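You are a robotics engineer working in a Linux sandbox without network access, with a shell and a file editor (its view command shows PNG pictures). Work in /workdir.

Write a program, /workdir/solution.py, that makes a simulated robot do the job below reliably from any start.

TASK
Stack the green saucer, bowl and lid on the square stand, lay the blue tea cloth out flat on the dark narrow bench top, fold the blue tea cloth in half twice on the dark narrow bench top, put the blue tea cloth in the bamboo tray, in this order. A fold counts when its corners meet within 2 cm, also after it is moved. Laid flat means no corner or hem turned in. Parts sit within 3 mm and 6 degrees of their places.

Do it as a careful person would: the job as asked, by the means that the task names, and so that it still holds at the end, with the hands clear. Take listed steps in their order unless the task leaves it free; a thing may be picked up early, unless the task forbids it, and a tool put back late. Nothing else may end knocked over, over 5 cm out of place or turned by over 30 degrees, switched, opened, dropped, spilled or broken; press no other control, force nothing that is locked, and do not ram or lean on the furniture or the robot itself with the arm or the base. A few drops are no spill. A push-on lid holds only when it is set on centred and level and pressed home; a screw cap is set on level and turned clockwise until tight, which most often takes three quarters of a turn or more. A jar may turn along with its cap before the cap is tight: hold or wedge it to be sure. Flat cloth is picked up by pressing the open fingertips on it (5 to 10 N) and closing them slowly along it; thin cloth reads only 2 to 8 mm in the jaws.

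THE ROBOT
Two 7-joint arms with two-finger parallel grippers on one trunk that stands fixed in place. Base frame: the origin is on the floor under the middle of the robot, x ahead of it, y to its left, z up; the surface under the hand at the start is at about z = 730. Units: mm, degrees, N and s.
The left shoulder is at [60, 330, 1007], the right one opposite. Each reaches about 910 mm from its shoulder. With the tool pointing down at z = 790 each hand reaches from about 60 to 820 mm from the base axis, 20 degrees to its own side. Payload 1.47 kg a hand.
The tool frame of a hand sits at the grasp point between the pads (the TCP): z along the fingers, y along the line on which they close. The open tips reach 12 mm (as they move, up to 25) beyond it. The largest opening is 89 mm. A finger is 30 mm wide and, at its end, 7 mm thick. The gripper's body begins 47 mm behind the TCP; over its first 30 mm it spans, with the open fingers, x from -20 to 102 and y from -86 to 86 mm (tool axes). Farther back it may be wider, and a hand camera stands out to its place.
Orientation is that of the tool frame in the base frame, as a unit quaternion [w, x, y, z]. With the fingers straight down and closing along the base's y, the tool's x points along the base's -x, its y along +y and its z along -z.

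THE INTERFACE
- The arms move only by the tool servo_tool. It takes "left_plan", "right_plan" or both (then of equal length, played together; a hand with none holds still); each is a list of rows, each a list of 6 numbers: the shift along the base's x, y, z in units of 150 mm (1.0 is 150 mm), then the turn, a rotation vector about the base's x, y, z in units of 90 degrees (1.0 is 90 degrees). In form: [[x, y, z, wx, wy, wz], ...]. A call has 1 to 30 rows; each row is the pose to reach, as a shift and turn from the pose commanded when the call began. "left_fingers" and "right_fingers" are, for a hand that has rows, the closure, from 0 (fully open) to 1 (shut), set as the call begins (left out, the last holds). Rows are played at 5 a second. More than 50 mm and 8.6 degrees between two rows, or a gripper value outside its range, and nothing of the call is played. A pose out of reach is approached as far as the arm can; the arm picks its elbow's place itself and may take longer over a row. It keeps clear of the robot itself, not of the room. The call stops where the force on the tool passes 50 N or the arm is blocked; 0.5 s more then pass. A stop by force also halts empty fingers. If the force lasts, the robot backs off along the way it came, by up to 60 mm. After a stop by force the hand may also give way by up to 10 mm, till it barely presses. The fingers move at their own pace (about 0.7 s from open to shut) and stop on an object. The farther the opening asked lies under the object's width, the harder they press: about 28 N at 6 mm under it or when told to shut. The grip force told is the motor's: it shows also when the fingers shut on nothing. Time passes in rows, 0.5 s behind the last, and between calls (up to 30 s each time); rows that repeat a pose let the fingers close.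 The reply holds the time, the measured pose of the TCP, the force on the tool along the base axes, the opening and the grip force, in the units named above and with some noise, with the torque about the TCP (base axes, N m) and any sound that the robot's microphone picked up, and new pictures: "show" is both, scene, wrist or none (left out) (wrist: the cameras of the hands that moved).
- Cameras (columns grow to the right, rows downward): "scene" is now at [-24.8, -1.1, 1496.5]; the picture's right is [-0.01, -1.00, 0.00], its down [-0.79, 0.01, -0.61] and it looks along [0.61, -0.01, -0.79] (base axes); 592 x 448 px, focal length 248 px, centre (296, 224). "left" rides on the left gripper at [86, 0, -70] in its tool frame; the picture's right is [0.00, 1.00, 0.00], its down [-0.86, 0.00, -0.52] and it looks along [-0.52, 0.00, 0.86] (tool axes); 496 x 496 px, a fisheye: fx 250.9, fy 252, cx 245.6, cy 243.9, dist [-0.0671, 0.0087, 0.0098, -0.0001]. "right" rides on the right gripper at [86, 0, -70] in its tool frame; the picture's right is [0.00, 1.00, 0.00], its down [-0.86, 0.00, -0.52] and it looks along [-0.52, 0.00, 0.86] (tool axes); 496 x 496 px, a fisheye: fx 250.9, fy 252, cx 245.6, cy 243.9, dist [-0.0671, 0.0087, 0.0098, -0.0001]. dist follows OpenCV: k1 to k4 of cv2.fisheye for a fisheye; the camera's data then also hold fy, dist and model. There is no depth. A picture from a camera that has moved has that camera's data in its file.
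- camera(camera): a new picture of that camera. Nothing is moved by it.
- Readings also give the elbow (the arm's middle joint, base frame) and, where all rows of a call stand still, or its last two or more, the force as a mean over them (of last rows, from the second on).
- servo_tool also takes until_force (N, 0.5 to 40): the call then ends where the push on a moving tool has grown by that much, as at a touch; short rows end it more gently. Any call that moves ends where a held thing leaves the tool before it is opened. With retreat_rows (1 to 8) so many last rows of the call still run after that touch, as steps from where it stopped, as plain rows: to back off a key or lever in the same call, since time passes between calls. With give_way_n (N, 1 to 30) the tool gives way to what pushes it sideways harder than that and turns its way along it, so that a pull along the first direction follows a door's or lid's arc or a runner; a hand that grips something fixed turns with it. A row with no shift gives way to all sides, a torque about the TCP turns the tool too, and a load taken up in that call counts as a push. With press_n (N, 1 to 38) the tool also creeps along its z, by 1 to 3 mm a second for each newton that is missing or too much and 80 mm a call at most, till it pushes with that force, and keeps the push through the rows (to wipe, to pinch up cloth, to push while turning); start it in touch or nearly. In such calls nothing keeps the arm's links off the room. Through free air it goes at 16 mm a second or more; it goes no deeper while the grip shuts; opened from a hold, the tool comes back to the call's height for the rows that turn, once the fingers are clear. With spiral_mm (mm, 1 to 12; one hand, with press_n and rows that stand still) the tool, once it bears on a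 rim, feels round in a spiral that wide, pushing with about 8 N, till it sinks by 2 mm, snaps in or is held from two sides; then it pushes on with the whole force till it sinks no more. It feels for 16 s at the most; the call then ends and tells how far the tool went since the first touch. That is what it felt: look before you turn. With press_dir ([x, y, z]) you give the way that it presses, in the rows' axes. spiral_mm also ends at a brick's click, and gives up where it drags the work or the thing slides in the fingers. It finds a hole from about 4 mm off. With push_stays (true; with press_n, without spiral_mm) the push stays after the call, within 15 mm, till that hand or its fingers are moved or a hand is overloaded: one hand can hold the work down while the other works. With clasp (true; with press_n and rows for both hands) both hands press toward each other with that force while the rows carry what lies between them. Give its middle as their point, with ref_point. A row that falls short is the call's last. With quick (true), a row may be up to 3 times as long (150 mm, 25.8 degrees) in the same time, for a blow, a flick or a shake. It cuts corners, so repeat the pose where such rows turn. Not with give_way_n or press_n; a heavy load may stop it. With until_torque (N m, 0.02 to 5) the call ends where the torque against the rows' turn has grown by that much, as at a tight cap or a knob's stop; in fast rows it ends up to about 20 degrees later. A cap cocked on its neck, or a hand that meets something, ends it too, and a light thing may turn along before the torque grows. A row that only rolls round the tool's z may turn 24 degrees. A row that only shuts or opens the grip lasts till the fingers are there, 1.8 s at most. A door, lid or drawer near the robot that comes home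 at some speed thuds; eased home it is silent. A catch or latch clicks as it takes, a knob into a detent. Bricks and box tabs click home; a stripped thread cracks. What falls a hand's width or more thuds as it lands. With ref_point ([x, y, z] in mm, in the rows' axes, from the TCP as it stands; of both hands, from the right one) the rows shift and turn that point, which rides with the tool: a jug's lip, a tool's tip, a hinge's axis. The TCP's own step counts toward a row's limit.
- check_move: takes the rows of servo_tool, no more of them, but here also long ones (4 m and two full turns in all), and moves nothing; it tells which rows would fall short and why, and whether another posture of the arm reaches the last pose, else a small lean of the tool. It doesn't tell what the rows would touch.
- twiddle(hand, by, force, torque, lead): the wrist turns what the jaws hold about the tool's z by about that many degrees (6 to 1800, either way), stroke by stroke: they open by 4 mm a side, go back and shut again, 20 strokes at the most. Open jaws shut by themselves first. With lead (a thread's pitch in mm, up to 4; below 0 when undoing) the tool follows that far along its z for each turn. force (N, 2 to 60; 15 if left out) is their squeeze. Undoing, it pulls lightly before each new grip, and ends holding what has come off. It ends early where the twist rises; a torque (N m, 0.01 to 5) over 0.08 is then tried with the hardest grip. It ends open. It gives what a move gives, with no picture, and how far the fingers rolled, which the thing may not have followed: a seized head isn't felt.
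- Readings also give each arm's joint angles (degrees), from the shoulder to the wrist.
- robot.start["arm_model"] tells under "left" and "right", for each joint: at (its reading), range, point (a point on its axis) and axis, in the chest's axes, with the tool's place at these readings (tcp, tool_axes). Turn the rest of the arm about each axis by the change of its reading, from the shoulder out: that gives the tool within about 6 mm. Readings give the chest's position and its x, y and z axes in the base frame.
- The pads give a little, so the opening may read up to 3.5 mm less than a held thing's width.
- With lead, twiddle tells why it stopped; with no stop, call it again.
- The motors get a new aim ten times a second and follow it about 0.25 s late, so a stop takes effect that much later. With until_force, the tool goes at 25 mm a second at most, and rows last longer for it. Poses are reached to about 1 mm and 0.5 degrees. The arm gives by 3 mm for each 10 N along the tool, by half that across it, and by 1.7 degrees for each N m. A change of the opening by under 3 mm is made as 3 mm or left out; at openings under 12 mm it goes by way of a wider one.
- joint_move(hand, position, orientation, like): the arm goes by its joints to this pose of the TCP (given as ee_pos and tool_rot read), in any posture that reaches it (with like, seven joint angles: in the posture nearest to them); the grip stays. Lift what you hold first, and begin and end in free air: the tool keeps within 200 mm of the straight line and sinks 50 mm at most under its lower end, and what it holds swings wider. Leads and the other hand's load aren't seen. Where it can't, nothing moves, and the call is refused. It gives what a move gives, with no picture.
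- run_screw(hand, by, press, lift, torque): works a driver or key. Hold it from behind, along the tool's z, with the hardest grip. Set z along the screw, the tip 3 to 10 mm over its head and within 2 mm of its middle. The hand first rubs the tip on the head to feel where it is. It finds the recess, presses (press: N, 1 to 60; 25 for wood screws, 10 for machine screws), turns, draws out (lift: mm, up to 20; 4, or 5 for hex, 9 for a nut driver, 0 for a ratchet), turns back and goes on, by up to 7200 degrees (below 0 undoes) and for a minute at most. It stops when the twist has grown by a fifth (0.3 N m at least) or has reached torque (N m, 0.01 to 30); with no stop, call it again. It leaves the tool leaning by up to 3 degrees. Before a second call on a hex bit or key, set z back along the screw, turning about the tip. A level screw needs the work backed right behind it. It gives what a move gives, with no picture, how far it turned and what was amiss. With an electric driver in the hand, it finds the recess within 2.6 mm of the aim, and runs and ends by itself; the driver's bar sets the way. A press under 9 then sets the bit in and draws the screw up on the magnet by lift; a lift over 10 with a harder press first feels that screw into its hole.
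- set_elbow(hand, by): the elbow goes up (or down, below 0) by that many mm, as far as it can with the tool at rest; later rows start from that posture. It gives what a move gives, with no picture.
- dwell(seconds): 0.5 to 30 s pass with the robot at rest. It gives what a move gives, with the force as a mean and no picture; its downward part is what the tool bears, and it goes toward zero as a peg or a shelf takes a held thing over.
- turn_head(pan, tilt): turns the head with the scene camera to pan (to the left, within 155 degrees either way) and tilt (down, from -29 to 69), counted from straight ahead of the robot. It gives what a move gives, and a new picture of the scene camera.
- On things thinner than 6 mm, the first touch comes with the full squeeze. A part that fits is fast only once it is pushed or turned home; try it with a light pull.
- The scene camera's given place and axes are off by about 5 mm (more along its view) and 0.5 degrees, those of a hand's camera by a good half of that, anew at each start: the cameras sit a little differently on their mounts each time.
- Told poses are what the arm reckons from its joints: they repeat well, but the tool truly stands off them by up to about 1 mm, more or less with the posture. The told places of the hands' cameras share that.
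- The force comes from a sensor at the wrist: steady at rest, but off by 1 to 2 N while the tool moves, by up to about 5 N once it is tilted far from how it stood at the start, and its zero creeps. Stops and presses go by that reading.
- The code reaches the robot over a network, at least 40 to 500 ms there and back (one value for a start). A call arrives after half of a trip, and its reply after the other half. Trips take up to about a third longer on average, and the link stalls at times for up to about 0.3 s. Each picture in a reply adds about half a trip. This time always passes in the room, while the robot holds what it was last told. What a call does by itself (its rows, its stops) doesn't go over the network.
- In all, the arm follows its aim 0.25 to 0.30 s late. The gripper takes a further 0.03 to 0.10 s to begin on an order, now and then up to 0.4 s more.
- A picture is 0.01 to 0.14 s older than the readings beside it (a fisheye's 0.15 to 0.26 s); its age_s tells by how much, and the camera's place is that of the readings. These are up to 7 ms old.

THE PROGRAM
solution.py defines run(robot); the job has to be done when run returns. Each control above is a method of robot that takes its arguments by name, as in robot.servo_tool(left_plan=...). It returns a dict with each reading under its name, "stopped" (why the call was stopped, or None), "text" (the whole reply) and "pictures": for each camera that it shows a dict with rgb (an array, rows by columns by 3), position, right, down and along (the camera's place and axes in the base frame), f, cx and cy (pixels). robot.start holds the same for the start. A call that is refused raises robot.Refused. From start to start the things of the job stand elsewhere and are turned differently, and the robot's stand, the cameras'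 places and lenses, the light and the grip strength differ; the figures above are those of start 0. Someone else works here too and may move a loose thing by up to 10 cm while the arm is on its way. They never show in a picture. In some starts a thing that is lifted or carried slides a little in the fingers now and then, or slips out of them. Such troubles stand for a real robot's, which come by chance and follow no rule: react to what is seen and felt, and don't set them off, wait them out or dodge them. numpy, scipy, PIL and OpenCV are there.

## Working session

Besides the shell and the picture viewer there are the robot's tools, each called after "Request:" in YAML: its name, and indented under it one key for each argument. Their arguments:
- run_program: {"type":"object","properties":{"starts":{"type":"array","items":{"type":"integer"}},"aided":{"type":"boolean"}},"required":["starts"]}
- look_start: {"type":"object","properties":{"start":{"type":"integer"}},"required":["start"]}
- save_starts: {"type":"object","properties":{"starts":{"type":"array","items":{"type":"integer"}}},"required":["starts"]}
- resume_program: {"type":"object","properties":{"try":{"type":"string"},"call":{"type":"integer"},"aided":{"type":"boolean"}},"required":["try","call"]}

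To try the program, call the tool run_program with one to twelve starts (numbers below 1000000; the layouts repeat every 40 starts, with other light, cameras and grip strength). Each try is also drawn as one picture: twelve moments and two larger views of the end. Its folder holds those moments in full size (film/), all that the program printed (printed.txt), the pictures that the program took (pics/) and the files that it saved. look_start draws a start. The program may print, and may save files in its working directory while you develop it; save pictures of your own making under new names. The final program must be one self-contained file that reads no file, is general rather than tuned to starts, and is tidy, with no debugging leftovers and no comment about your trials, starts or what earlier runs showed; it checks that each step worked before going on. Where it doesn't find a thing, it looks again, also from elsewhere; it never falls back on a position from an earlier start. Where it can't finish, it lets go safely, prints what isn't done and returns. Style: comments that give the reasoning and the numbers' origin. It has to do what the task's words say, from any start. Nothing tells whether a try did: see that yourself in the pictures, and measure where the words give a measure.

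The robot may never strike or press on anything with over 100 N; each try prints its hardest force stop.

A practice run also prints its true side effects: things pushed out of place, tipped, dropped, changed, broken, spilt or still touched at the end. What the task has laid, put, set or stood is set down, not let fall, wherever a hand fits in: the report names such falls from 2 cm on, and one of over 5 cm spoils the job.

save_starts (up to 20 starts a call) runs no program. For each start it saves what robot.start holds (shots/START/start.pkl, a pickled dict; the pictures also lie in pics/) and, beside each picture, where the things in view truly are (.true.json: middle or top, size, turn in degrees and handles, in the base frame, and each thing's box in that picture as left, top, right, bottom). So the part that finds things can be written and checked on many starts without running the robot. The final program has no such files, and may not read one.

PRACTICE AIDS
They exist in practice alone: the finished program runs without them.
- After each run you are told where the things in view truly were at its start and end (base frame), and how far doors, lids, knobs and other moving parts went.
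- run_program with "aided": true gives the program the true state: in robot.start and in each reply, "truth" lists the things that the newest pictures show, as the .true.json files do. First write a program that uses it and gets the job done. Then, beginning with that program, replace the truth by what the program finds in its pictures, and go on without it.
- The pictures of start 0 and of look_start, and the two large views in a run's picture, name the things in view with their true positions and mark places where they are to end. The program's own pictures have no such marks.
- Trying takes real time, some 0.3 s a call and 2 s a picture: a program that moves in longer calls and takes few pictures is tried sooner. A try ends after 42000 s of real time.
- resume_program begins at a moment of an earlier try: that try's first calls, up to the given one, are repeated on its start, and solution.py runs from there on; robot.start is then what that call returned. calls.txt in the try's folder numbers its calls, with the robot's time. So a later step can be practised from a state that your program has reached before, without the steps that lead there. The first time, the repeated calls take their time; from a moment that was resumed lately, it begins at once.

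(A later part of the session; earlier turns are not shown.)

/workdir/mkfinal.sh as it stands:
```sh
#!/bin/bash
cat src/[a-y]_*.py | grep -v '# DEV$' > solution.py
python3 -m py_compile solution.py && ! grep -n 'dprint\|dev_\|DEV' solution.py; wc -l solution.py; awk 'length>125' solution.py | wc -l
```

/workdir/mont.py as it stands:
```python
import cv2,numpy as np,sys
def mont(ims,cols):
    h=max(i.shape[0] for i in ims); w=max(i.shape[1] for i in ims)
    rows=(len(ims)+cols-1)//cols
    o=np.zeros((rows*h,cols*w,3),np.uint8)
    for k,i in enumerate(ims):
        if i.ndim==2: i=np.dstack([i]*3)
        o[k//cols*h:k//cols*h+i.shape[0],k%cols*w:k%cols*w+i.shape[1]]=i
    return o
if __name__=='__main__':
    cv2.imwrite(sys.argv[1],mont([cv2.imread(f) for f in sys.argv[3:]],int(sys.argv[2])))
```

Request:
run_program:
  starts: [5001,5035,6000,6005,6017,6018,6019,6020,6021,6022,6036,6038]

```text
start 5001: the program ran to its end; ended at 1548 s after 714 calls; force stops 0; side effects: none; picture: runs/090_start5001/film.png
truly, at the start (base frame, mm): square brewing stand middle [482.0, 231.0, 737.0], turned -56.0 degrees; green saucer middle [543.0, 388.0, 739.0], turned 115.0 degrees; brewing bowl middle [338.0, 314.0, 753.0], turned 161.0 degrees; brewing bowl lid middle [320.0, 195.0, 743.0], turned -113.0 degrees; blue tea cloth middle [406.0, 14.0, 746.0], its own corners [[394.0, -30.0, 731.0], [380.0, 67.0, 732.0], [483.0, 100.0, 731.0], [424.0, -120.0, 731.0]], 35% lying open; dark narrow bench top top [424.0, -265.0, 730.0], turned -90.0 degrees; cloth tray top [400.0, -255.0, 735.0], turned -90.0 degrees; bamboo tray middle [400.0, -255.0, 739.0], turned -90.0 degrees
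truly, at the end (base frame, mm): square brewing stand middle [482.0, 231.0, 737.0], turned -56.0 degrees; green saucer middle [482.0, 230.0, 748.0], turned 160.0 degrees; brewing bowl middle [483.0, 231.0, 767.0], turned 161.0 degrees; brewing bowl lid middle [484.0, 231.0, 797.0], turned -123.0 degrees; blue tea cloth middle [406.0, -254.0, 738.0], its own corners [[465.0, -184.0, 746.0], [468.0, -186.0, 744.0], [472.0, -190.0, 737.0], [473.0, -190.0, 736.0]], 27% lying open; dark narrow bench top top [424.0, -265.0, 730.0], turned -90.0 degrees; cloth tray top [400.0, -255.0, 735.0], turned -90.0 degrees; upper lantern storey middle [310.0, -455.0, 750.0], turned -90.0 degrees; large lantern roof middle [435.0, -500.0, 753.0], turned -90.0 degrees; finished pagoda lantern middle [577.0, -530.0, 869.0], turned -90.0 degrees; bamboo tray middle [400.0, -255.0, 739.0], turned -90.0 degrees; lantern floor middle [310.0, -555.0, 745.0], turned -90.0 degrees; lotus bud middle [327.0, 712.0, 796.0], turned -90.0 degrees; lantern plinth middle [439.0, -680.0, 748.0], turned -90.0 degrees; frog finial middle [300.0, -670.0, 746.0], turned -90.0 degrees; small pink petal middle [258.0, 731.0, 769.0], turned 0.0 degrees
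The folds are not neat; laying the cloth flat again.
The job is done.

start 5035: the program ran to its end; ended at 762 s after 316 calls; force stops 0; side effects: none; picture: runs/090_start5035/film.png
truly, at the start (base frame, mm): square brewing stand middle [365.0, 161.0, 737.0], turned 158.0 degrees; green saucer middle [505.0, 395.0, 739.0], turned -130.0 degrees; brewing bowl middle [338.0, 474.0, 753.0], turned 42.0 degrees; brewing bowl lid middle [362.0, 310.0, 743.0], turned 84.0 degrees; blue tea cloth middle [571.0, 38.0, 747.0], its own corners [[573.0, -5.0, 731.0], [548.0, 92.0, 731.0], [624.0, 138.0, 731.0], [610.0, -95.0, 731.0]], 35% lying open; dark narrow bench top top [474.0, -215.0, 730.0], turned -90.0 degrees; cloth tray top [450.0, -205.0, 735.0], turned -90.0 degrees; bamboo tray middle [450.0, -205.0, 739.0], turned -90.0 degrees; upper lantern storey middle [360.0, -405.0, 750.0], turned -90.0 degrees
truly, at the end (base frame, mm): square brewing stand middle [363.0, 162.0, 737.0], turned 158.0 degrees; green saucer middle [363.0, 162.0, 748.0], turned -130.0 degrees; brewing bowl middle [362.0, 162.0, 767.0], turned 42.0 degrees; brewing bowl lid middle [362.0, 162.0, 797.0], turned 83.0 degrees; blue tea cloth middle [456.0, -204.0, 738.0], its own corners [[526.0, -141.0, 736.0], [518.0, -141.0, 735.0], [517.0, -133.0, 737.0], [521.0, -136.0, 737.0]], 27% lying open; dark narrow bench top top [474.0, -215.0, 730.0], turned -90.0 degrees; cloth tray top [450.0, -205.0, 735.0], turned -90.0 degrees; upper lantern storey middle [360.0, -405.0, 750.0], turned -90.0 degrees; large lantern roof middle [485.0, -450.0, 753.0], turned -90.0 degrees; lantern floor middle [360.0, -505.0, 745.0], turned -90.0 degrees; finished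 pagoda lantern middle [627.0, -480.0, 869.0], turned -90.0 degrees; bamboo tray middle [450.0, -205.0, 739.0], turned -90.0 degrees; frog finial middle [350.0, -620.0, 746.0], turned -90.0 degrees; lantern plinth middle [489.0, -630.0, 748.0], turned -90.0 degrees; lotus bud middle [377.0, 762.0, 796.0], turned -90.0 degrees; red candle middle [360.0, -740.0, 742.0], turned -90.0 degrees
The job is done.

start 6000: the program ran to its end; ended at 1152 s after 542 calls; force stops 0; side effects: none; picture: runs/090_start6000/film.png
truly, at the start (base frame, mm): square brewing stand middle [685.0, 291.0, 737.0], turned -162.0 degrees; green saucer middle [679.0, 449.0, 739.0], turned 128.0 degrees; brewing bowl middle [478.0, 407.0, 753.0], turned 20.0 degrees; brewing bowl lid middle [516.0, 250.0, 743.0], turned 66.0 degrees; blue tea cloth middle [691.0, 57.0, 746.0], its own corners [[672.0, 9.0, 731.0], [674.0, 114.0, 731.0], [755.0, 147.0, 731.0], [699.0, -77.0, 731.0]], 33% lying open; dark narrow bench top top [624.0, -265.0, 730.0], turned -90.0 degrees; cloth tray top [600.0, -255.0, 735.0], turned -90.0 degrees; bamboo tray middle [600.0, -255.0, 739.0], turned -90.0 degrees; upper lantern storey middle [510.0, -455.0, 750.0], turned -90.0 degrees; large lantern roof middle [635.0, -500.0, 753.0], turned -90.0 degrees; finished pagoda lantern middle [778.0, -530.0, 869.0], turned -90.0 degrees; lantern floor middle [510.0, -555.0, 745.0], turned -90.0 degrees
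truly, at the end (base frame, mm): square brewing stand middle [685.0, 291.0, 737.0], turned -162.0 degrees; green saucer middle [685.0, 292.0, 748.0], turned 128.0 degrees; brewing bowl middle [684.0, 291.0, 767.0], turned 20.0 degrees; brewing bowl lid middle [685.0, 291.0, 797.0], turned 66.0 degrees; blue tea cloth middle [614.0, -249.0, 738.0], its own corners [[685.0, -190.0, 737.0], [681.0, -185.0, 743.0], [680.0, -183.0, 745.0], [678.0, -190.0, 736.0]], 28% lying open; dark narrow bench top top [624.0, -265.0, 730.0], turned -90.0 degrees; cloth tray top [600.0, -255.0, 735.0], turned -90.0 degrees; upper lantern storey middle [510.0, -455.0, 750.0], turned -90.0 degrees; lantern floor middle [510.0, -555.0, 745.0], turned -90.0 degrees; bamboo tray middle [600.0, -255.0, 739.0], turned -90.0 degrees; large lantern roof middle [635.0, -500.0, 753.0], turned -90.0 degrees; small pink petal middle [388.0, 697.0, 769.0], turned 0.0 degrees; lotus bud middle [527.0, 713.0, 796.0], turned -90.0 degrees; frog finial middle [500.0, -670.0, 746.0], turned -90.0 degrees; small pink petal middle [458.0, 731.0, 769.0], turned 0.0 degrees; finished pagoda lantern middle [778.0, -530.0, 869.0], turned -90.0 degrees
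The folds are not neat; laying the cloth flat again.
Spreading the cloth: the fingers caught nothing; looking again.
Spreading the cloth: the fingers caught nothing; looking again.
Spreading the cloth: the fingers caught nothing; looking again.
The job is done.

start 6005: the program ran to its end; ended at 2333 s after 1071 calls; force stops 0; side effects: none; picture: runs/090_start6005/film.png
truly, at the start (base frame, mm): square brewing stand middle [564.0, 241.0, 737.0], turned 133.0 degrees; green saucer middle [523.0, 412.0, 739.0], turned -14.0 degrees; brewing bowl middle [396.0, 398.0, 753.0], turned -38.0 degrees; brewing bowl lid middle [372.0, 276.0, 743.0], turned -160.0 degrees; blue tea cloth middle [547.0, -3.0, 748.0], its own corners [[526.0, -46.0, 733.0], [513.0, 74.0, 731.0], [614.0, 91.0, 731.0], [568.0, -135.0, 731.0]], 35% lying open; dark narrow bench top top [524.0, -265.0, 730.0], turned -90.0 degrees; cloth tray top [500.0, -255.0, 735.0], turned -90.0 degrees; bamboo tray middle [500.0, -255.0, 739.0], turned -90.0 degrees; upper lantern storey middle [410.0, -455.0, 750.0], turned -90.0 degrees
truly, at the end (base frame, mm): square brewing stand middle [576.0, 249.0, 737.0], turned 133.0 degrees; green saucer middle [577.0, 249.0, 748.0], turned -64.0 degrees; brewing bowl middle [577.0, 248.0, 767.0], turned -38.0 degrees; brewing bowl lid middle [577.0, 249.0, 797.0], turned -159.0 degrees; blue tea cloth middle [613.0, -71.0, 739.0], its own corners [[675.0, -8.0, 737.0], [676.0, -10.0, 737.0], [675.0, -11.0, 736.0], [650.0, 7.0, 753.0]], 25% lying open; dark narrow bench top top [524.0, -265.0, 730.0], turned -90.0 degrees; cloth tray top [591.0, -99.0, 735.0], turned -87.0 degrees; upper lantern storey middle [410.0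, -455.0, 750.0], turned -90.0 degrees; lantern floor middle [410.0, -555.0, 745.0], turned -90.0 degrees; large lantern roof middle [535.0, -500.0, 753.0], turned -90.0 degrees; finished pagoda lantern middle [677.0, -530.0, 869.0], turned -90.0 degrees; lotus bud middle [427.0, 712.0, 796.0], turned -90.0 degrees; frog finial middle [400.0, -670.0, 746.0], turned -90.0 degrees; small pink petal middle [288.0, 697.0, 769.0], turned 0.0 degrees; lantern plinth middle [539.0, -680.0, 748.0], turned -90.0 degrees; small pink petal middle [358.0, 731.0, 769.0], turned 0.0 degrees
eading the cloth: there is no room for the hands; looking again.
Spreading the cloth: there is no room for the hands; looking again.
Spreading the cloth: there is no room for the hands; looking again.
Spreading the cloth: there is no room for the hands; looking again.
Spreading the cloth: there is no room for the hands; looking again.
Spreading the cloth: there is no room for the hands; looking again.
Spreading the cloth: there is no room for the hands; looking again.
Spreading the cloth: there is no room for the hands; looking again.
Spreading the cloth: there is no room for the hands; looking again.
Spreading the cloth: there is no room for the hands; looking again.
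Spreading the cloth: there is no room for the hands; looking again.
Spreading the cloth: there is no room for the hands; looking again.
Spreading the cloth: there is no room for the hands; looking again.
Spreading the cloth: there is no room for the hands; looking again.
Spreading the cloth: there is no room for the hands; looking again.
Spreading the cloth: there is no room for the hands; looking again.
Spreading the cloth: there is no room for the hands; looking again.
Spreading the cloth: there is no room for the hands; looking again.
Spreading the cloth: there is no room for the hands; looking again.
Spreading the cloth: there is no room for the hands; looking again.
Spreading the cloth: there is no room for the hands; looking again.
Spreading the cloth: there is no room for the hands; looking again.
Spreading the cloth: there is no room for the hands; looking again.
Spreading the cloth: there is no room for the hands; looking again.
Spreading the cloth: there is no room for the hands; looking again.
Spreading the cloth: there is no room for the hands; looking again.
Spreading the cloth: there is no room for the hands; looking again.
Spreading the cloth: there is no room for the hands; looking again.
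Spreading the cloth: there is no room for the hands; looking again.
Spreading the cloth: there is no room for the hands; looking again.
Spreading the cloth: there is no room for the hands; looking again.
Spreading the cloth: there is no room for the hands; looking again.
Spreading the cloth: there is no room for the hands; looking again.
Spreading the cloth: there is no room for the hands; looking again.
Spreading the cloth: there is no room for the hands; looking again.
Stopping: the cloth could not be laid flat.
Not done: lay the cloth flat; fold the cloth twice; put the cloth in the tray.

start 6017: the program ran to its end; ended at 2157 s after 900 calls; force stops 0; side effects: none; picture: runs/090_start6017/film.png
truly, at the start (base frame, mm): square brewing stand middle [572.0, 254.0, 737.0], turned 31.0 degrees; green saucer middle [604.0, 427.0, 739.0], turned 78.0 degrees; brewing bowl middle [405.0, 380.0, 753.0], turned 19.0 degrees; brewing bowl lid middle [383.0, 149.0, 743.0], turned -162.0 degrees; blue tea cloth middle [542.0, 0.0, 746.0], its own corners [[549.0, -44.0, 731.0], [512.0, 57.0, 731.0], [573.0, 97.0, 731.0], [598.0, -124.0, 731.0]], 32% lying open; dark narrow bench top top [524.0, -265.0, 730.0], turned -90.0 degrees; cloth tray top [500.0, -255.0, 735.0], turned -90.0 degrees; bamboo tray middle [500.0, -255.0, 739.0], turned -90.0 degrees; upper lantern storey middle [410.0, -455.0, 750.0], turned -90.0 degrees; lotus bud middle [427.0, 713.0, 796.0], turned -90.0 degrees
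truly, at the end (base frame, mm): square brewing stand middle [575.0, 255.0, 737.0], turned 31.0 degrees; green saucer middle [575.0, 255.0, 748.0], turned 78.0 degrees; brewing bowl middle [575.0, 255.0, 767.0], turned 19.0 degrees; brewing bowl lid middle [575.0, 256.0, 797.0], turned -161.0 degrees; blue tea cloth middle [658.0, -79.0, 741.0], its own corners [[708.0, -21.0, 735.0], [707.0, -21.0, 736.0], [718.0, -4.0, 758.0], [709.0, -17.0, 736.0]], 24% lying open; dark narrow bench top top [524.0, -265.0, 730.0], turned -90.0 degrees; cloth tray top [624.0, -108.0, 735.0], turned -87.0 degrees; upper lantern storey middle [410.0, -455.0, 750.0], turned -90.0 degrees; lantern floor middle [410.0, -555.0, 745.0], turned -90.0 degrees; large lantern roof middle [535.0, -500.0, 753.0], turned -90.0 degrees; finished pagoda lantern middle [678.0, -530.0, 869.0], turned -90.0 degrees; lotus bud middle [427.0, 713.0, 796.0], turned -90.0 degrees; frog finial middle [400.0, -670.0, 746.0], turned -90.0 degrees; small pink petal middle [288.0, 697.0, 769.0], turned 0.0 degrees; lantern plinth middle [540.0, -680.0, 748.0], turned -90.0 degrees; small pink petal middle [358.0, 731.0, 769.0], turned 0.0 degrees
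eading the cloth: there is no room for the hands; looking again.
Spreading the cloth: there is no room for the hands; looking again.
Spreading the cloth: there is no room for the hands; looking again.
Spreading the cloth: there is no room for the hands; looking again.
Spreading the cloth: there is no room for the hands; looking again.
Spreading the cloth: there is no room for the hands; looking again.
Spreading the cloth: there is no room for the hands; looking again.
Spreading the cloth: there is no room for the hands; looking again.
Spreading the cloth: there is no room for the hands; looking again.
Spreading the cloth: there is no room for the hands; looking again.
Spreading the cloth: there is no room for the hands; looking again.
Spreading the cloth: there is no room for the hands; looking again.
Spreading the cloth: there is no room for the hands; looking again.
Spreading the cloth: there is no room for the hands; looking again.
Spreading the cloth: there is no room for the hands; looking again.
Spreading the cloth: there is no room for the hands; looking again.
Spreading the cloth: there is no room for the hands; looking again.
Spreading the cloth: there is no room for the hands; looking again.
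Spreading the cloth: there is no room for the hands; looking again.
Spreading the cloth: there is no room for the hands; looking again.
Spreading the cloth: there is no room for the hands; looking again.
Spreading the cloth: there is no room for the hands; looking again.
Spreading the cloth: there is no room for the hands; looking again.
Spreading the cloth: there is no room for the hands; looking again.
Spreading the cloth: there is no room for the hands; looking again.
Spreading the cloth: there is no room for the hands; looking again.
Spreading the cloth: there is no room for the hands; looking again.
Spreading the cloth: there is no room for the hands; looking again.
Spreading the cloth: there is no room for the hands; looking again.
Spreading the cloth: there is no room for the hands; looking again.
Spreading the cloth: there is no room for the hands; looking again.
Spreading the cloth: there is no room for the hands; looking again.
Spreading the cloth: there is no room for the hands; looking again.
Spreading the cloth: there is no room for the hands; looking again.
Spreading the cloth: there is no room for the hands; looking again.
Stopping: the cloth could not be laid flat.
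Not done: lay the cloth flat; fold the cloth twice; put the cloth in the tray.

start 6018: the program ran to its end; ended at 516 s after 263 calls; force stops 0; side effects: none; picture: runs/090_start6018/film.png
truly, at the start (base frame, mm): square brewing stand middle [717.0, 272.0, 737.0], turned 72.0 degrees; green saucer middle [683.0, 423.0, 739.0], turned -141.0 degrees; brewing bowl middle [520.0, 422.0, 753.0], turned 111.0 degrees; brewing bowl lid middle [483.0, 314.0, 743.0], turned 177.0 degrees; blue tea cloth middle [661.0, 57.0, 746.0], its own corners [[624.0, 13.0, 731.0], [641.0, 123.0, 731.0], [756.0, 125.0, 731.0], [667.0, -68.0, 731.0]], 32% lying open; dark narrow bench top top [624.0, -215.0, 730.0], turned -90.0 degrees; cloth tray top [600.0, -205.0, 735.0], turned -90.0 degrees; bamboo tray middle [600.0, -205.0, 739.0], turned -90.0 degrees; upper lantern storey middle [510.0, -405.0, 750.0], turned -90.0 degrees; lotus bud middle [527.0, 762.0, 796.0], turned -90.0 degrees
truly, at the end (base frame, mm): square brewing stand middle [717.0, 272.0, 737.0], turned 72.0 degrees; green saucer middle [717.0, 272.0, 748.0], turned -141.0 degrees; brewing bowl middle [717.0, 272.0, 767.0], turned 111.0 degrees; brewing bowl lid middle [717.0, 273.0, 797.0], turned 175.0 degrees; blue tea cloth middle [616.0, -192.0, 738.0], its own corners [[682.0, -126.0, 738.0], [681.0, -129.0, 737.0], [680.0, -130.0, 736.0], [676.0, -121.0, 739.0]], 27% lying open; dark narrow bench top top [624.0, -215.0, 730.0], turned -90.0 degrees; cloth tray top [600.0, -205.0, 735.0], turned -90.0 degrees; upper lantern storey middle [510.0, -405.0, 750.0], turned -90.0 degrees; lantern floor middle [510.0, -505.0, 745.0], turned -90.0 degrees; large lantern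 roof middle [635.0, -450.0, 753.0], turned -90.0 degrees; frog finial middle [500.0, -620.0, 746.0], turned -90.0 degrees; bamboo tray middle [600.0, -205.0, 739.0], turned -90.0 degrees; finished pagoda lantern middle [777.0, -480.0, 869.0], turned -90.0 degrees; lantern plinth middle [639.0, -630.0, 748.0], turned -90.0 degrees; small pink petal middle [388.0, 747.0, 769.0], turned 0.0 degrees; lotus bud middle [527.0, 762.0, 796.0], turned -90.0 degrees
The job is done.

start 6019: the program ran to its end; ended at 599 s after 292 calls; force stops 0; side effects: none; picture: runs/090_start6019/film.png
truly, at the start (base frame, mm): square brewing stand middle [527.0, 270.0, 737.0], turned 154.0 degrees; green saucer middle [593.0, 427.0, 739.0], turned -41.0 degrees; brewing bowl middle [472.0, 437.0, 753.0], turned -167.0 degrees; brewing bowl lid middle [387.0, 337.0, 743.0], turned -55.0 degrees; blue tea cloth middle [616.0, 57.0, 747.0], its own corners [[601.0, 7.0, 731.0], [590.0, 117.0, 731.0], [721.0, 119.0, 731.0], [605.0, -67.0, 731.0]], 33% lying open; dark narrow bench top top [574.0, -215.0, 730.0], turned -90.0 degrees; cloth tray top [550.0, -205.0, 735.0], turned -90.0 degrees; bamboo tray middle [550.0, -205.0, 739.0], turned -90.0 degrees
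truly, at the end (base frame, mm): square brewing stand middle [527.0, 270.0, 737.0], turned 154.0 degrees; green saucer middle [527.0, 269.0, 748.0], turned -39.0 degrees; brewing bowl middle [527.0, 269.0, 767.0], turned -167.0 degrees; brewing bowl lid middle [526.0, 270.0, 797.0], turned -55.0 degrees; blue tea cloth middle [558.0, -206.0, 738.0], its own corners [[627.0, -143.0, 737.0], [620.0, -144.0, 736.0], [620.0, -139.0, 738.0], [626.0, -144.0, 738.0]], 27% lying open; dark narrow bench top top [574.0, -215.0, 730.0], turned -90.0 degrees; cloth tray top [550.0, -205.0, 735.0], turned -90.0 degrees; upper lantern storey middle [460.0, -405.0, 750.0], turned -90.0 degrees; lantern floor middle [460.0, -505.0, 745.0], turned -90.0 degrees; large lantern roof middle [585.0, -450.0, 753.0], turned -90.0 degrees; bamboo tray middle [550.0, -205.0, 739.0], turned -90.0 degrees; frog finial middle [450.0, -620.0, 746.0], turned -90.0 degrees; finished pagoda lantern middle [728.0, -480.0, 869.0], turned -90.0 degrees; lantern plinth middle [590.0, -630.0, 748.0], turned -90.0 degrees; lotus bud middle [477.0, 763.0, 796.0], turned -90.0 degrees; small pink petal middle [338.0, 747.0, 769.0], turned 0.0 degrees
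The job is done.

start 6020: the program ran to its end; ended at 642 s after 320 calls; force stops 0; side effects: none; picture: runs/090_start6020/film.png
truly, at the start (base frame, mm): square brewing stand middle [619.0, 231.0, 737.0], turned 30.0 degrees; green saucer middle [667.0, 395.0, 739.0], turned -108.0 degrees; brewing bowl middle [515.0, 417.0, 753.0], turned 65.0 degrees; brewing bowl lid middle [465.0, 155.0, 743.0], turned 62.0 degrees; blue tea cloth middle [548.0, 33.0, 747.0], its own corners [[547.0, -13.0, 731.0], [526.0, 88.0, 731.0], [595.0, 132.0, 731.0], [592.0, -97.0, 731.0]], 34% lying open; dark narrow bench top top [574.0, -265.0, 730.0], turned -90.0 degrees; cloth tray top [550.0, -255.0, 735.0], turned -90.0 degrees; bamboo tray middle [550.0, -255.0, 739.0], turned -90.0 degrees; upper lantern storey middle [460.0, -455.0, 750.0], turned -90.0 degrees
truly, at the end (base frame, mm): square brewing stand middle [619.0, 231.0, 737.0], turned 30.0 degrees; green saucer middle [619.0, 232.0, 748.0], turned -134.0 degrees; brewing bowl middle [619.0, 232.0, 767.0], turned 64.0 degrees; brewing bowl lid middle [619.0, 232.0, 797.0], turned 59.0 degrees; blue tea cloth middle [556.0, -254.0, 738.0], its own corners [[627.0, -190.0, 736.0], [618.0, -190.0, 736.0], [619.0, -188.0, 739.0], [622.0, -188.0, 738.0]], 27% lying open; dark narrow bench top top [574.0, -265.0, 730.0], turned -90.0 degrees; cloth tray top [550.0, -255.0, 735.0], turned -90.0 degrees; upper lantern storey middle [460.0, -455.0, 750.0], turned -90.0 degrees; lantern floor middle [460.0, -555.0, 745.0], turned -90.0 degrees; bamboo tray middle [550.0, -255.0, 739.0], turned -90.0 degrees; large lantern roof middle [585.0, -500.0, 753.0], turned -90.0 degrees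; lotus bud middle [477.0, 712.0, 796.0], turned -90.0 degrees; frog finial middle [450.0, -670.0, 746.0], turned -90.0 degrees; finished pagoda lantern middle [727.0, -530.0, 869.0], turned -90.0 degrees; small pink petal middle [338.0, 697.0, 769.0], turned 0.0 degrees; small pink petal middle [408.0, 731.0, 769.0], turned 0.0 degrees
The job is done.

start 6021: the program ran to its end; ended at 606 s after 295 calls; force stops 0; side effects: none; picture: runs/090_start6021/film.png
truly, at the start (base frame, mm): square brewing stand middle [568.0, 308.0, 737.0], turned 66.0 degrees; green saucer middle [569.0, 467.0, 739.0], turned -79.0 degrees; brewing bowl middle [384.0, 395.0, 753.0], turned -31.0 degrees; brewing bowl lid middle [370.0, 127.0, 743.0], turned 80.0 degrees; blue tea cloth middle [607.0, 5.0, 747.0], its own corners [[606.0, -50.0, 731.0], [589.0, 57.0, 731.0], [666.0, 96.0, 731.0], [645.0, -112.0, 731.0]], 30% lying open; dark narrow bench top top [524.0, -265.0, 730.0], turned -90.0 degrees; cloth tray top [500.0, -255.0, 735.0], turned -90.0 degrees; bamboo tray middle [500.0, -255.0, 739.0], turned -90.0 degrees; upper lantern storey middle [410.0, -455.0, 750.0], turned -90.0 degrees
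truly, at the end (base frame, mm): square brewing stand middle [568.0, 308.0, 737.0], turned 66.0 degrees; green saucer middle [568.0, 308.0, 748.0], turned -80.0 degrees; brewing bowl middle [569.0, 308.0, 767.0], turned -31.0 degrees; brewing bowl lid middle [568.0, 309.0, 797.0], turned 80.0 degrees; blue tea cloth middle [520.0, -246.0, 738.0], its own corners [[590.0, -184.0, 737.0], [584.0, -185.0, 736.0], [581.0, -177.0, 738.0], [584.0, -182.0, 738.0]], 27% lying open; dark narrow bench top top [524.0, -265.0, 730.0], turned -90.0 degrees; cloth tray top [500.0, -255.0, 735.0], turned -90.0 degrees; upper lantern storey middle [410.0, -455.0, 750.0], turned -90.0 degrees; bamboo tray middle [500.0, -255.0, 739.0], turned -90.0 degrees; lantern floor middle [410.0, -555.0, 745.0], turned -90.0 degrees; large lantern roof middle [535.0, -500.0, 753.0], turned -90.0 degrees; finished pagoda lantern middle [678.0, -530.0, 869.0], turned -90.0 degrees; lotus bud middle [427.0, 713.0, 796.0], turned -90.0 degrees; frog finial middle [400.0, -670.0, 746.0], turned -90.0 degrees; small pink petal middle [288.0, 697.0, 769.0], turned 0.0 degrees; lantern plinth middle [540.0, -680.0, 748.0], turned -90.0 degrees
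The job is done.

start 6022: the program ran to its end; ended at 3004 s after 1248 calls; force stops 0; side effects: tea cloth on the floor; picture: runs/090_start6022/film.png
truly, at the start (base frame, mm): square brewing stand middle [596.0, 267.0, 737.0], turned 0.0 degrees; green saucer middle [550.0, 438.0, 739.0], turned 115.0 degrees; brewing bowl middle [390.0, 368.0, 753.0], turned -15.0 degrees; brewing bowl lid middle [392.0, 137.0, 743.0], turned -140.0 degrees; blue tea cloth middle [548.0, 68.0, 747.0], its own corners [[555.0, 22.0, 731.0], [527.0, 125.0, 730.0], [627.0, 146.0, 731.0], [572.0, -47.0, 731.0]], 30% lying open; dark narrow bench top top [524.0, -215.0, 730.0], turned -90.0 degrees; cloth tray top [500.0, -205.0, 735.0], turned -90.0 degrees; bamboo tray middle [500.0, -205.0, 739.0], turned -90.0 degrees; upper lantern storey middle [410.0, -405.0, 750.0], turned -90.0 degrees
truly, at the end (base frame, mm): square brewing stand middle [592.0, 267.0, 737.0], turned 0.0 degrees; green saucer middle [592.0, 266.0, 748.0], turned 116.0 degrees; brewing bowl middle [592.0, 266.0, 767.0], turned -15.0 degrees; brewing bowl lid middle [592.0, 266.0, 797.0], turned -140.0 degrees; dark narrow bench top top [524.0, -215.0, 730.0], turned -90.0 degrees; cloth tray top [536.0, -161.0, 735.0], turned -89.0 degrees; upper lantern storey middle [410.0, -405.0, 750.0], turned -90.0 degrees; lantern floor middle [410.0, -505.0, 745.0], turned -90.0 degrees; large lantern roof middle [535.0, -450.0, 753.0], turned -90.0 degrees; finished pagoda lantern middle [677.0, -480.0, 869.0], turned -90.0 degrees; frog finial middle [400.0, -620.0, 746.0], turned -90.0 degrees; bamboo tray middle [536.0, -161.0, 739.0], turned -89.0 degrees; lantern plinth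 middle [539.0, -630.0, 748.0], turned -90.0 degrees; lotus bud middle [427.0, 762.0, 796.0], turned -90.0 degrees; red candle middle [410.0, -740.0, 742.0], turned -90.0 degrees; small pink petal middle [288.0, 747.0, 769.0], turned 0.0 degrees
The folds are not neat; laying the cloth flat again.
Spreading the cloth: a hand did not get over the cloth; looking again.
Spreading the cloth: a hand did not get over the cloth; looking again.
The folds are not neat; laying the cloth flat again.
Spreading the cloth: out of reach; looking again.
Spreading the cloth: the arms would meet; looking again.
Spreading the cloth: out of reach; looking again.
Stopping: the cloth was not found.
Not done: lay the cloth flat; fold the cloth twice; put the cloth in the tray.

start 6036: the program ran to its end; ended at 1388 s after 893 calls; force stops 0; side effects: none; picture: runs/090_start6036/film.png
truly, at the start (base frame, mm): square brewing stand middle [524.0, 213.0, 737.0], turned 82.0 degrees; green saucer middle [538.0, 396.0, 739.0], turned 121.0 degrees; brewing bowl middle [365.0, 418.0, 753.0], turned -25.0 degrees; brewing bowl lid middle [390.0, 263.0, 743.0], turned 139.0 degrees; blue tea cloth middle [584.0, 10.0, 749.0], its own corners [[571.0, -44.0, 731.0], [532.0, 72.0, 732.0], [657.0, 112.0, 731.0], [608.0, -117.0, 731.0]], 34% lying open; dark narrow bench top top [524.0, -265.0, 730.0], turned -90.0 degrees; cloth tray top [500.0, -255.0, 735.0], turned -90.0 degrees; bamboo tray middle [500.0, -255.0, 739.0], turned -90.0 degrees; upper lantern storey middle [410.0, -455.0, 750.0], turned -90.0 degrees; large lantern roof middle [535.0, -500.0, 753.0], turned -90.0 degrees
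truly, at the end (base frame, mm): square brewing stand middle [525.0, 213.0, 737.0], turned 82.0 degrees; green saucer middle [525.0, 212.0, 748.0], turned 121.0 degrees; brewing bowl middle [525.0, 212.0, 767.0], turned -25.0 degrees; brewing bowl lid middle [525.0, 212.0, 797.0], turned 140.0 degrees; blue tea cloth middle [668.0, -5.0, 740.0], its own corners [[727.0, 57.0, 743.0], [726.0, 57.0, 737.0], [727.0, 57.0, 736.0], [715.0, 75.0, 738.0]], 26% lying open; dark narrow bench top top [524.0, -265.0, 730.0], turned -90.0 degrees; cloth tray top [642.0, -37.0, 735.0], turned -87.0 degrees; upper lantern storey middle [410.0, -455.0, 750.0], turned -90.0 degrees; lantern floor middle [410.0, -555.0, 745.0], turned -90.0 degrees; large lantern roof middle [535.0, -500.0, 753.0], turned -90.0 degrees; finished pagoda lantern middle [678.0, -530.0, 869.0], turned -90.0 degrees; lotus bud middle [427.0, 713.0, 796.0], turned -90.0 degrees; frog finial middle [400.0, -670.0, 746.0], turned -90.0 degrees; small pink petal middle [288.0, 697.0, 769.0], turned 0.0 degrees; lantern plinth middle [540.0, -680.0, 748.0], turned -90.0 degrees; small pink petal middle [358.0, 731.0, 769.0], turned 0.0 degrees
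eading the cloth: there is no room for the hands; looking again.
Spreading the cloth: there is no room for the hands; looking again.
Spreading the cloth: there is no room for the hands; looking again.
Spreading the cloth: there is no room for the hands; looking again.
Spreading the cloth: there is no room for the hands; looking again.
Spreading the cloth: there is no room for the hands; looking again.
Spreading the cloth: there is no room for the hands; looking again.
Spreading the cloth: there is no room for the hands; looking again.
Spreading the cloth: there is no room for the hands; looking again.
Spreading the cloth: there is no room for the hands; looking again.
Spreading the cloth: there is no room for the hands; looking again.
Spreading the cloth: there is no room for the hands; looking again.
Spreading the cloth: there is no room for the hands; looking again.
Spreading the cloth: there is no room for the hands; looking again.
Spreading the cloth: there is no room for the hands; looking again.
Spreading the cloth: there is no room for the hands; looking again.
Spreading the cloth: there is no room for the hands; looking again.
Spreading the cloth: there is no room for the hands; looking again.
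Spreading the cloth: there is no room for the hands; looking again.
Spreading the cloth: there is no room for the hands; looking again.
Spreading the cloth: there is no room for the hands; looking again.
Spreading the cloth: there is no room for the hands; looking again.
Spreading the cloth: there is no room for the hands; looking again.
Spreading the cloth: there is no room for the hands; looking again.
Spreading the cloth: there is no room for the hands; looking again.
Spreading the cloth: there is no room for the hands; looking again.
Spreading the cloth: there is no room for the hands; looking again.
Spreading the cloth: there is no room for the hands; looking again.
Spreading the cloth: there is no room for the hands; looking again.
Spreading the cloth: there is no room for the hands; looking again.
Spreading the cloth: there is no room for the hands; looking again.
Spreading the cloth: there is no room for the hands; looking again.
Spreading the cloth: there is no room for the hands; looking again.
Spreading the cloth: there is no room for the hands; looking again.
Spreading the cloth: there is no room for the hands; looking again.
Stopping: the cloth could not be laid flat.
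Not done: lay the cloth flat; fold the cloth twice; put the cloth in the tray.

start 6038: the program ran to its end; ended at 5727 s after 2368 calls; force stops 2, the hardest at 105 N; side effects: none; picture: runs/090_start6038/film.png
truly, at the start (base frame, mm): square brewing stand middle [726.0, 221.0, 737.0], turned 75.0 degrees; green saucer middle [783.0, 386.0, 739.0], turned -177.0 degrees; brewing bowl middle [588.0, 378.0, 753.0], turned -145.0 degrees; brewing bowl lid middle [502.0, 260.0, 743.0], turned -172.0 degrees; blue tea cloth middle [677.0, 3.0, 748.0], its own corners [[682.0, -51.0, 731.0], [629.0, 62.0, 731.0], [706.0, 109.0, 743.0], [745.0, -90.0, 731.0]], 29% lying open; dark narrow bench top top [624.0, -265.0, 730.0], turned -90.0 degrees; cloth tray top [600.0, -255.0, 735.0], turned -90.0 degrees; bamboo tray middle [600.0, -255.0, 739.0], turned -90.0 degrees; upper lantern storey middle [510.0, -455.0, 750.0], turned -90.0 degrees
truly, at the end (base frame, mm): square brewing stand middle [718.0, 223.0, 737.0], turned 75.0 degrees; green saucer middle [718.0, 223.0, 748.0], turned -77.0 degrees; brewing bowl middle [718.0, 223.0, 767.0], turned -145.0 degrees; brewing bowl lid middle [718.0, 223.0, 797.0], turned -170.0 degrees; blue tea cloth middle [439.0, 136.0, 735.0], its own corners [[481.0, 190.0, 732.0], [439.0, 182.0, 730.0], [495.0, 185.0, 731.0], [482.0, 190.0, 730.0]], 24% lying open; dark narrow bench top top [624.0, -265.0, 730.0], turned -90.0 degrees; cloth tray top [654.0, -139.0, 735.0], turned -82.0 degrees; upper lantern storey middle [510.0, -455.0, 750.0], turned -90.0 degrees; lantern floor middle [510.0, -555.0, 745.0], turned -90.0 degrees; large lantern roof middle [635.0, -500.0, 753.0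], turned -90.0 degrees; small pink petal middle [388.0, 697.0, 769.0], turned 0.0 degrees; lotus bud middle [527.0, 713.0, 796.0], turned -90.0 degrees; frog finial middle [500.0, -670.0, 746.0], turned -90.0 degrees; small pink petal middle [458.0, 731.0, 769.0], turned 0.0 degrees; bamboo tray middle [654.0, -139.0, 739.0], turned -82.0 degrees; finished pagoda lantern middle [778.0, -530.0, 869.0], turned -90.0 degrees
Spreading the cloth: the fingers caught nothing; looking again.
The folds are not neat; laying the cloth flat again.
Spreading the cloth: the fingers caught nothing; looking again.
The folds are not neat; laying the cloth flat again.
Spreading the cloth: the fingers caught nothing; looking again.
Spreading the cloth: the fingers caught nothing; looking again.
The folds are not neat; laying the cloth flat again.
Folding the cloth: the arms would meet; looking again.
The folds are not neat; laying the cloth flat again.
Folding the cloth: the arms would meet; looking again.
The folds are not neat; laying the cloth flat again.
Folding the cloth: the arms would meet; looking again.
Folding the cloth: the arms would meet; looking again.
The folds are not neat; laying the cloth flat again.
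Stopping: the cloth's folds did not come out neat.
Not done: put the cloth in the tray.
```

```bash
cd /workdir && cp solution.py cand_090_bad.py && cp -r src src_old12 && cp src_old11/g_hands.py src_old11/h_spread.py src_old11/i_fold.py src/ && ./mkfinal.sh && diff cand_089.py solution.py; cp solution.py cand_091.py
```

```text
1873 solution.py
0
941,944c941,946
<     def lower(self, part, foot, yaw):
<         """Lower the held part until it touches. Returns how far above `foot` that was."""
<         self.arms.go(self.HAND, self.carrying(foot + [0, 0, 11], yaw), step=20, hold=1)
<         self.arms.go(self.HAND, self.carrying(foot - [0, 0, 8], yaw), step=1.2, until_force=3)
---
>     def lower(self, part, foot, yaw, doubt=0):
>         """Lower the held part until it touches. Returns how far above `foot` that was.
> 
>         `doubt` is how much higher or lower than thought it may hang in the fingers."""
>         self.arms.go(self.HAND, self.carrying(foot + [0, 0, 11 + doubt], yaw), step=20, hold=1)
>         self.arms.go(self.HAND, self.carrying(foot - [0, 0, 8 + doubt], yaw), step=1.2, until_force=3)
950c952
<             self.lower(part, place, self.carry(part, place[:2], self.arms.at[self.HAND][3])[1])
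---
>             self.lower(part, place, self.carry(part, place[:2], self.arms.at[self.HAND][3])[1], doubt=10)
985a988,997
>     @staticmethod
>     def find_held(part, view, gripped):
>         """The held part's foot, its tilt and the fit's support. It may have slid down the pads by up to 25 mm."""
>         fits = []
>         for slid in (0, 10, 20):
>             fits.append(view.fit_tilted(part.outline, gripped - [0, 0, slid]))
>             if fits[-1][2] > 0.53:      # a true fit has 0.55 or more
>                 break
>         return max(fits, key=lambda fit: fit[2])
> 
1002,1008c1014,1020
<         foot, tilt, support = view.fit_tilted(part.outline, tcp_of(now) + axes_of(now) @ self.in_hand)
<         if support > 0.45:
<             self.in_hand = (foot - tcp_of(now)) @ axes_of(now) + [part.lip, 0, 0]
<             if tilt > self.LEVEL + 1:
<                 # The grip keeps a tilt; on the bare bench the part rights itself.
<                 self.put_aside(part, spare_place)
<                 return False
---
>         foot, tilt, support = self.find_held(part, view, tcp_of(now) + axes_of(now) @ self.in_hand)
>         self.in_hand = (foot - tcp_of(now)) @ axes_of(now) + [part.lip, 0, 0]
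>         if support < 0.45 or tilt > self.LEVEL + 1:
>             # The grip keeps a tilt; on the bare bench the part rights itself.
>             print(f"The {part.name} has slid in the fingers; setting it down to take it anew.")
>             self.put_aside(part, spare_place)
>             return False
1009a1022
>         # First up by as much as it has slid down, and only then over the stack.
1011c1024
<         arms.go(hand, self.carrying(np.append(seat[:2], z), yaw), step=20)
---
>         arms.go(hand, *(self.carrying(np.append(place[:2], z), yaw) for place in (foot, seat)), step=20)
```

```bash
cd /workdir && head -c 600 runs/090_start6005/printed.txt; echo; grep -v 'servo_tool$\|camera$\|joint_move$\|check_move$' runs/090_start6038/calls.txt | head; for s in 6005:747 6021:747 6018:847 5001:647; do echo $s; python3 ur.py 090_start${s%:*} ${s#*:} 200 520 right | awk '$3 ~ /\[/' | grep -E 'P|-[12][0-9][0-9]\.\]' | head -16; done
```

```text
The folds are not neat; laying the cloth flat again.
Spreading the cloth: there is no room for the hands; looking again.
Spreading the cloth: there is no room for the hands; looking again.
Spreading the cloth: there is no room for the hands; looking again.
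Spreading the cloth: there is no room for the hands; looking again.
Spreading the cloth: there is no room for the hands; looking again.
Spreading the cloth: there is no room for the hands; looking again.
Spreading the cloth: there is no room for the hands; looking again.
Spreading the cloth: there is no room for the hands; looking again.
Spr
6005:747
263 r [502. -20.] d 144 146 w 145 138 dd 1 dent 4.2 yaw -1 PQ 
277 r [367. -19.] d 123 132 w 143 141 dd 1 dent 3.1 yaw 2 P 
289 r [365. -17.] d 124 128 w 143 141 dd 3 dent 3.6 yaw 0 P 
321 r [ 507. -276.] d 140 143 w 142 140 dd 3 dent 3.6 yaw 0 PQ 
324 r [ 497. -263.] d 140 142 w 143 138 dd 1 dent 3.7 yaw 1 PQ 
336 r [ 526. -252.] d 141 141 w 143 145 dd 2 dent 3.5 yaw -1 PQ 
339 r [ 516. -240.] d 142 140 w 143 143 dd 3 dent 4.3 yaw 0 PQ 
349 r [ 532. -240.] d 136 142 w 142 149 dd 3 dent 8.8 yaw -2 PQ 
353 r [ 523. -226.] d 137 140 w 142 146 dd 1 dent 8.6 yaw -2 PQ 
363 r [ 540. -227.] d 135 141 w 148 156 dd 8 dent 12.7 yaw -2 P 
366 r [ 530. -215.] d 137 140 w 145 148 dd 7 dent 10.6 yaw -2 P 
377 r [ 547. -208.] d 135 141 w 146 162 dd 4 dent 11.7 yaw 1 P 
380 r [ 537. -196.] d 136 140 w 143 156 dd 4 dent 11.9 yaw 1 P 
391 r [ 559. -184.] d 137 140 w 144 164 dd 3 dent 9.0 yaw 3 P 
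394 r [ 549. -172.] d 138 139 w 143 155 dd 5 dent 8.0 yaw 2 P 
404 r [ 569. -158.] d 136 139 w 138 164 dd 0 dent 9.0 yaw 5 P 
6021:747
268 r [499.  22.] d 144 149 w 148 141 dd 2 dent 5.0 yaw 0 PQ 
281 r [364.  25.] d 121 128 w 147 146 dd 4 dent 2.9 yaw 2 P 
312 r [ 511. -263.] d 146 146 w 145 150 dd 1 dent 7.1 yaw -1 PQ 
316 r [ 507. -257.] d 145 146 w 143 149 dd 2 dent 6.9 yaw -0 PQ 
327 r [ 522. -250.] d 147 147 w 146 153 dd 3 dent 7.7 yaw -1 P 
331 r [ 518. -245.] d 145 147 w 144 151 dd 0 dent 6.3 yaw -0 P 
6018:847
218 r [595.  30.] d 143 146 w 146 138 dd 0 dent 4.7 yaw 0 PQ 
231 r [466.  31.] d 121 131 w 144 140 dd 2 dent 3.9 yaw 3 P 
244 r [463.  32.] d 120 124 w 143 140 dd 1 dent 4.6 yaw 0 P 
276 r [ 601. -210.] d 139 141 w 143 145 dd 0 dent 4.0 yaw 2 PQ 
279 r [ 601. -211.] d 139 141 w 141 144 dd 3 dent 4.0 yaw 3 PQ 
291 r [ 614. -194.] d 140 142 w 144 145 dd 2 dent 4.4 yaw 0 PQ 
294 r [ 613. -195.] d 140 142 w 141 145 dd 1 dent 4.3 yaw 1 PQ 
5001:647
306 r [404. -16.] d 142 143 w 145 138 dd 4 dent 3.3 yaw -1 PQ 
320 r [268. -14.] d 126 134 w 140 141 dd 6 dent 1.7 yaw 3 P 
334 r [265. -15.] d 128 128 w 140 141 dd 1 dent 1.8 yaw 0 P 
370 r [ 398. -257.] d 142 139 w 142 143 dd 2 dent 6.3 yaw 3 PQ 
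373 r [ 398. -260.] d 139 140 w 140 142 dd 2 dent 5.9 yaw 5 PQ 
385 r [ 413. -244.] d 145 137 w 149 152 dd 7 dent 16.5 yaw 5  
388 r [ 413. -246.] d 145 137 w 145 154 dd 11 dent 16.2 yaw 6  
391 r [ 413. -244.] d 146 138 w 148 153 dd 7 dent 16.8 yaw 5  
```

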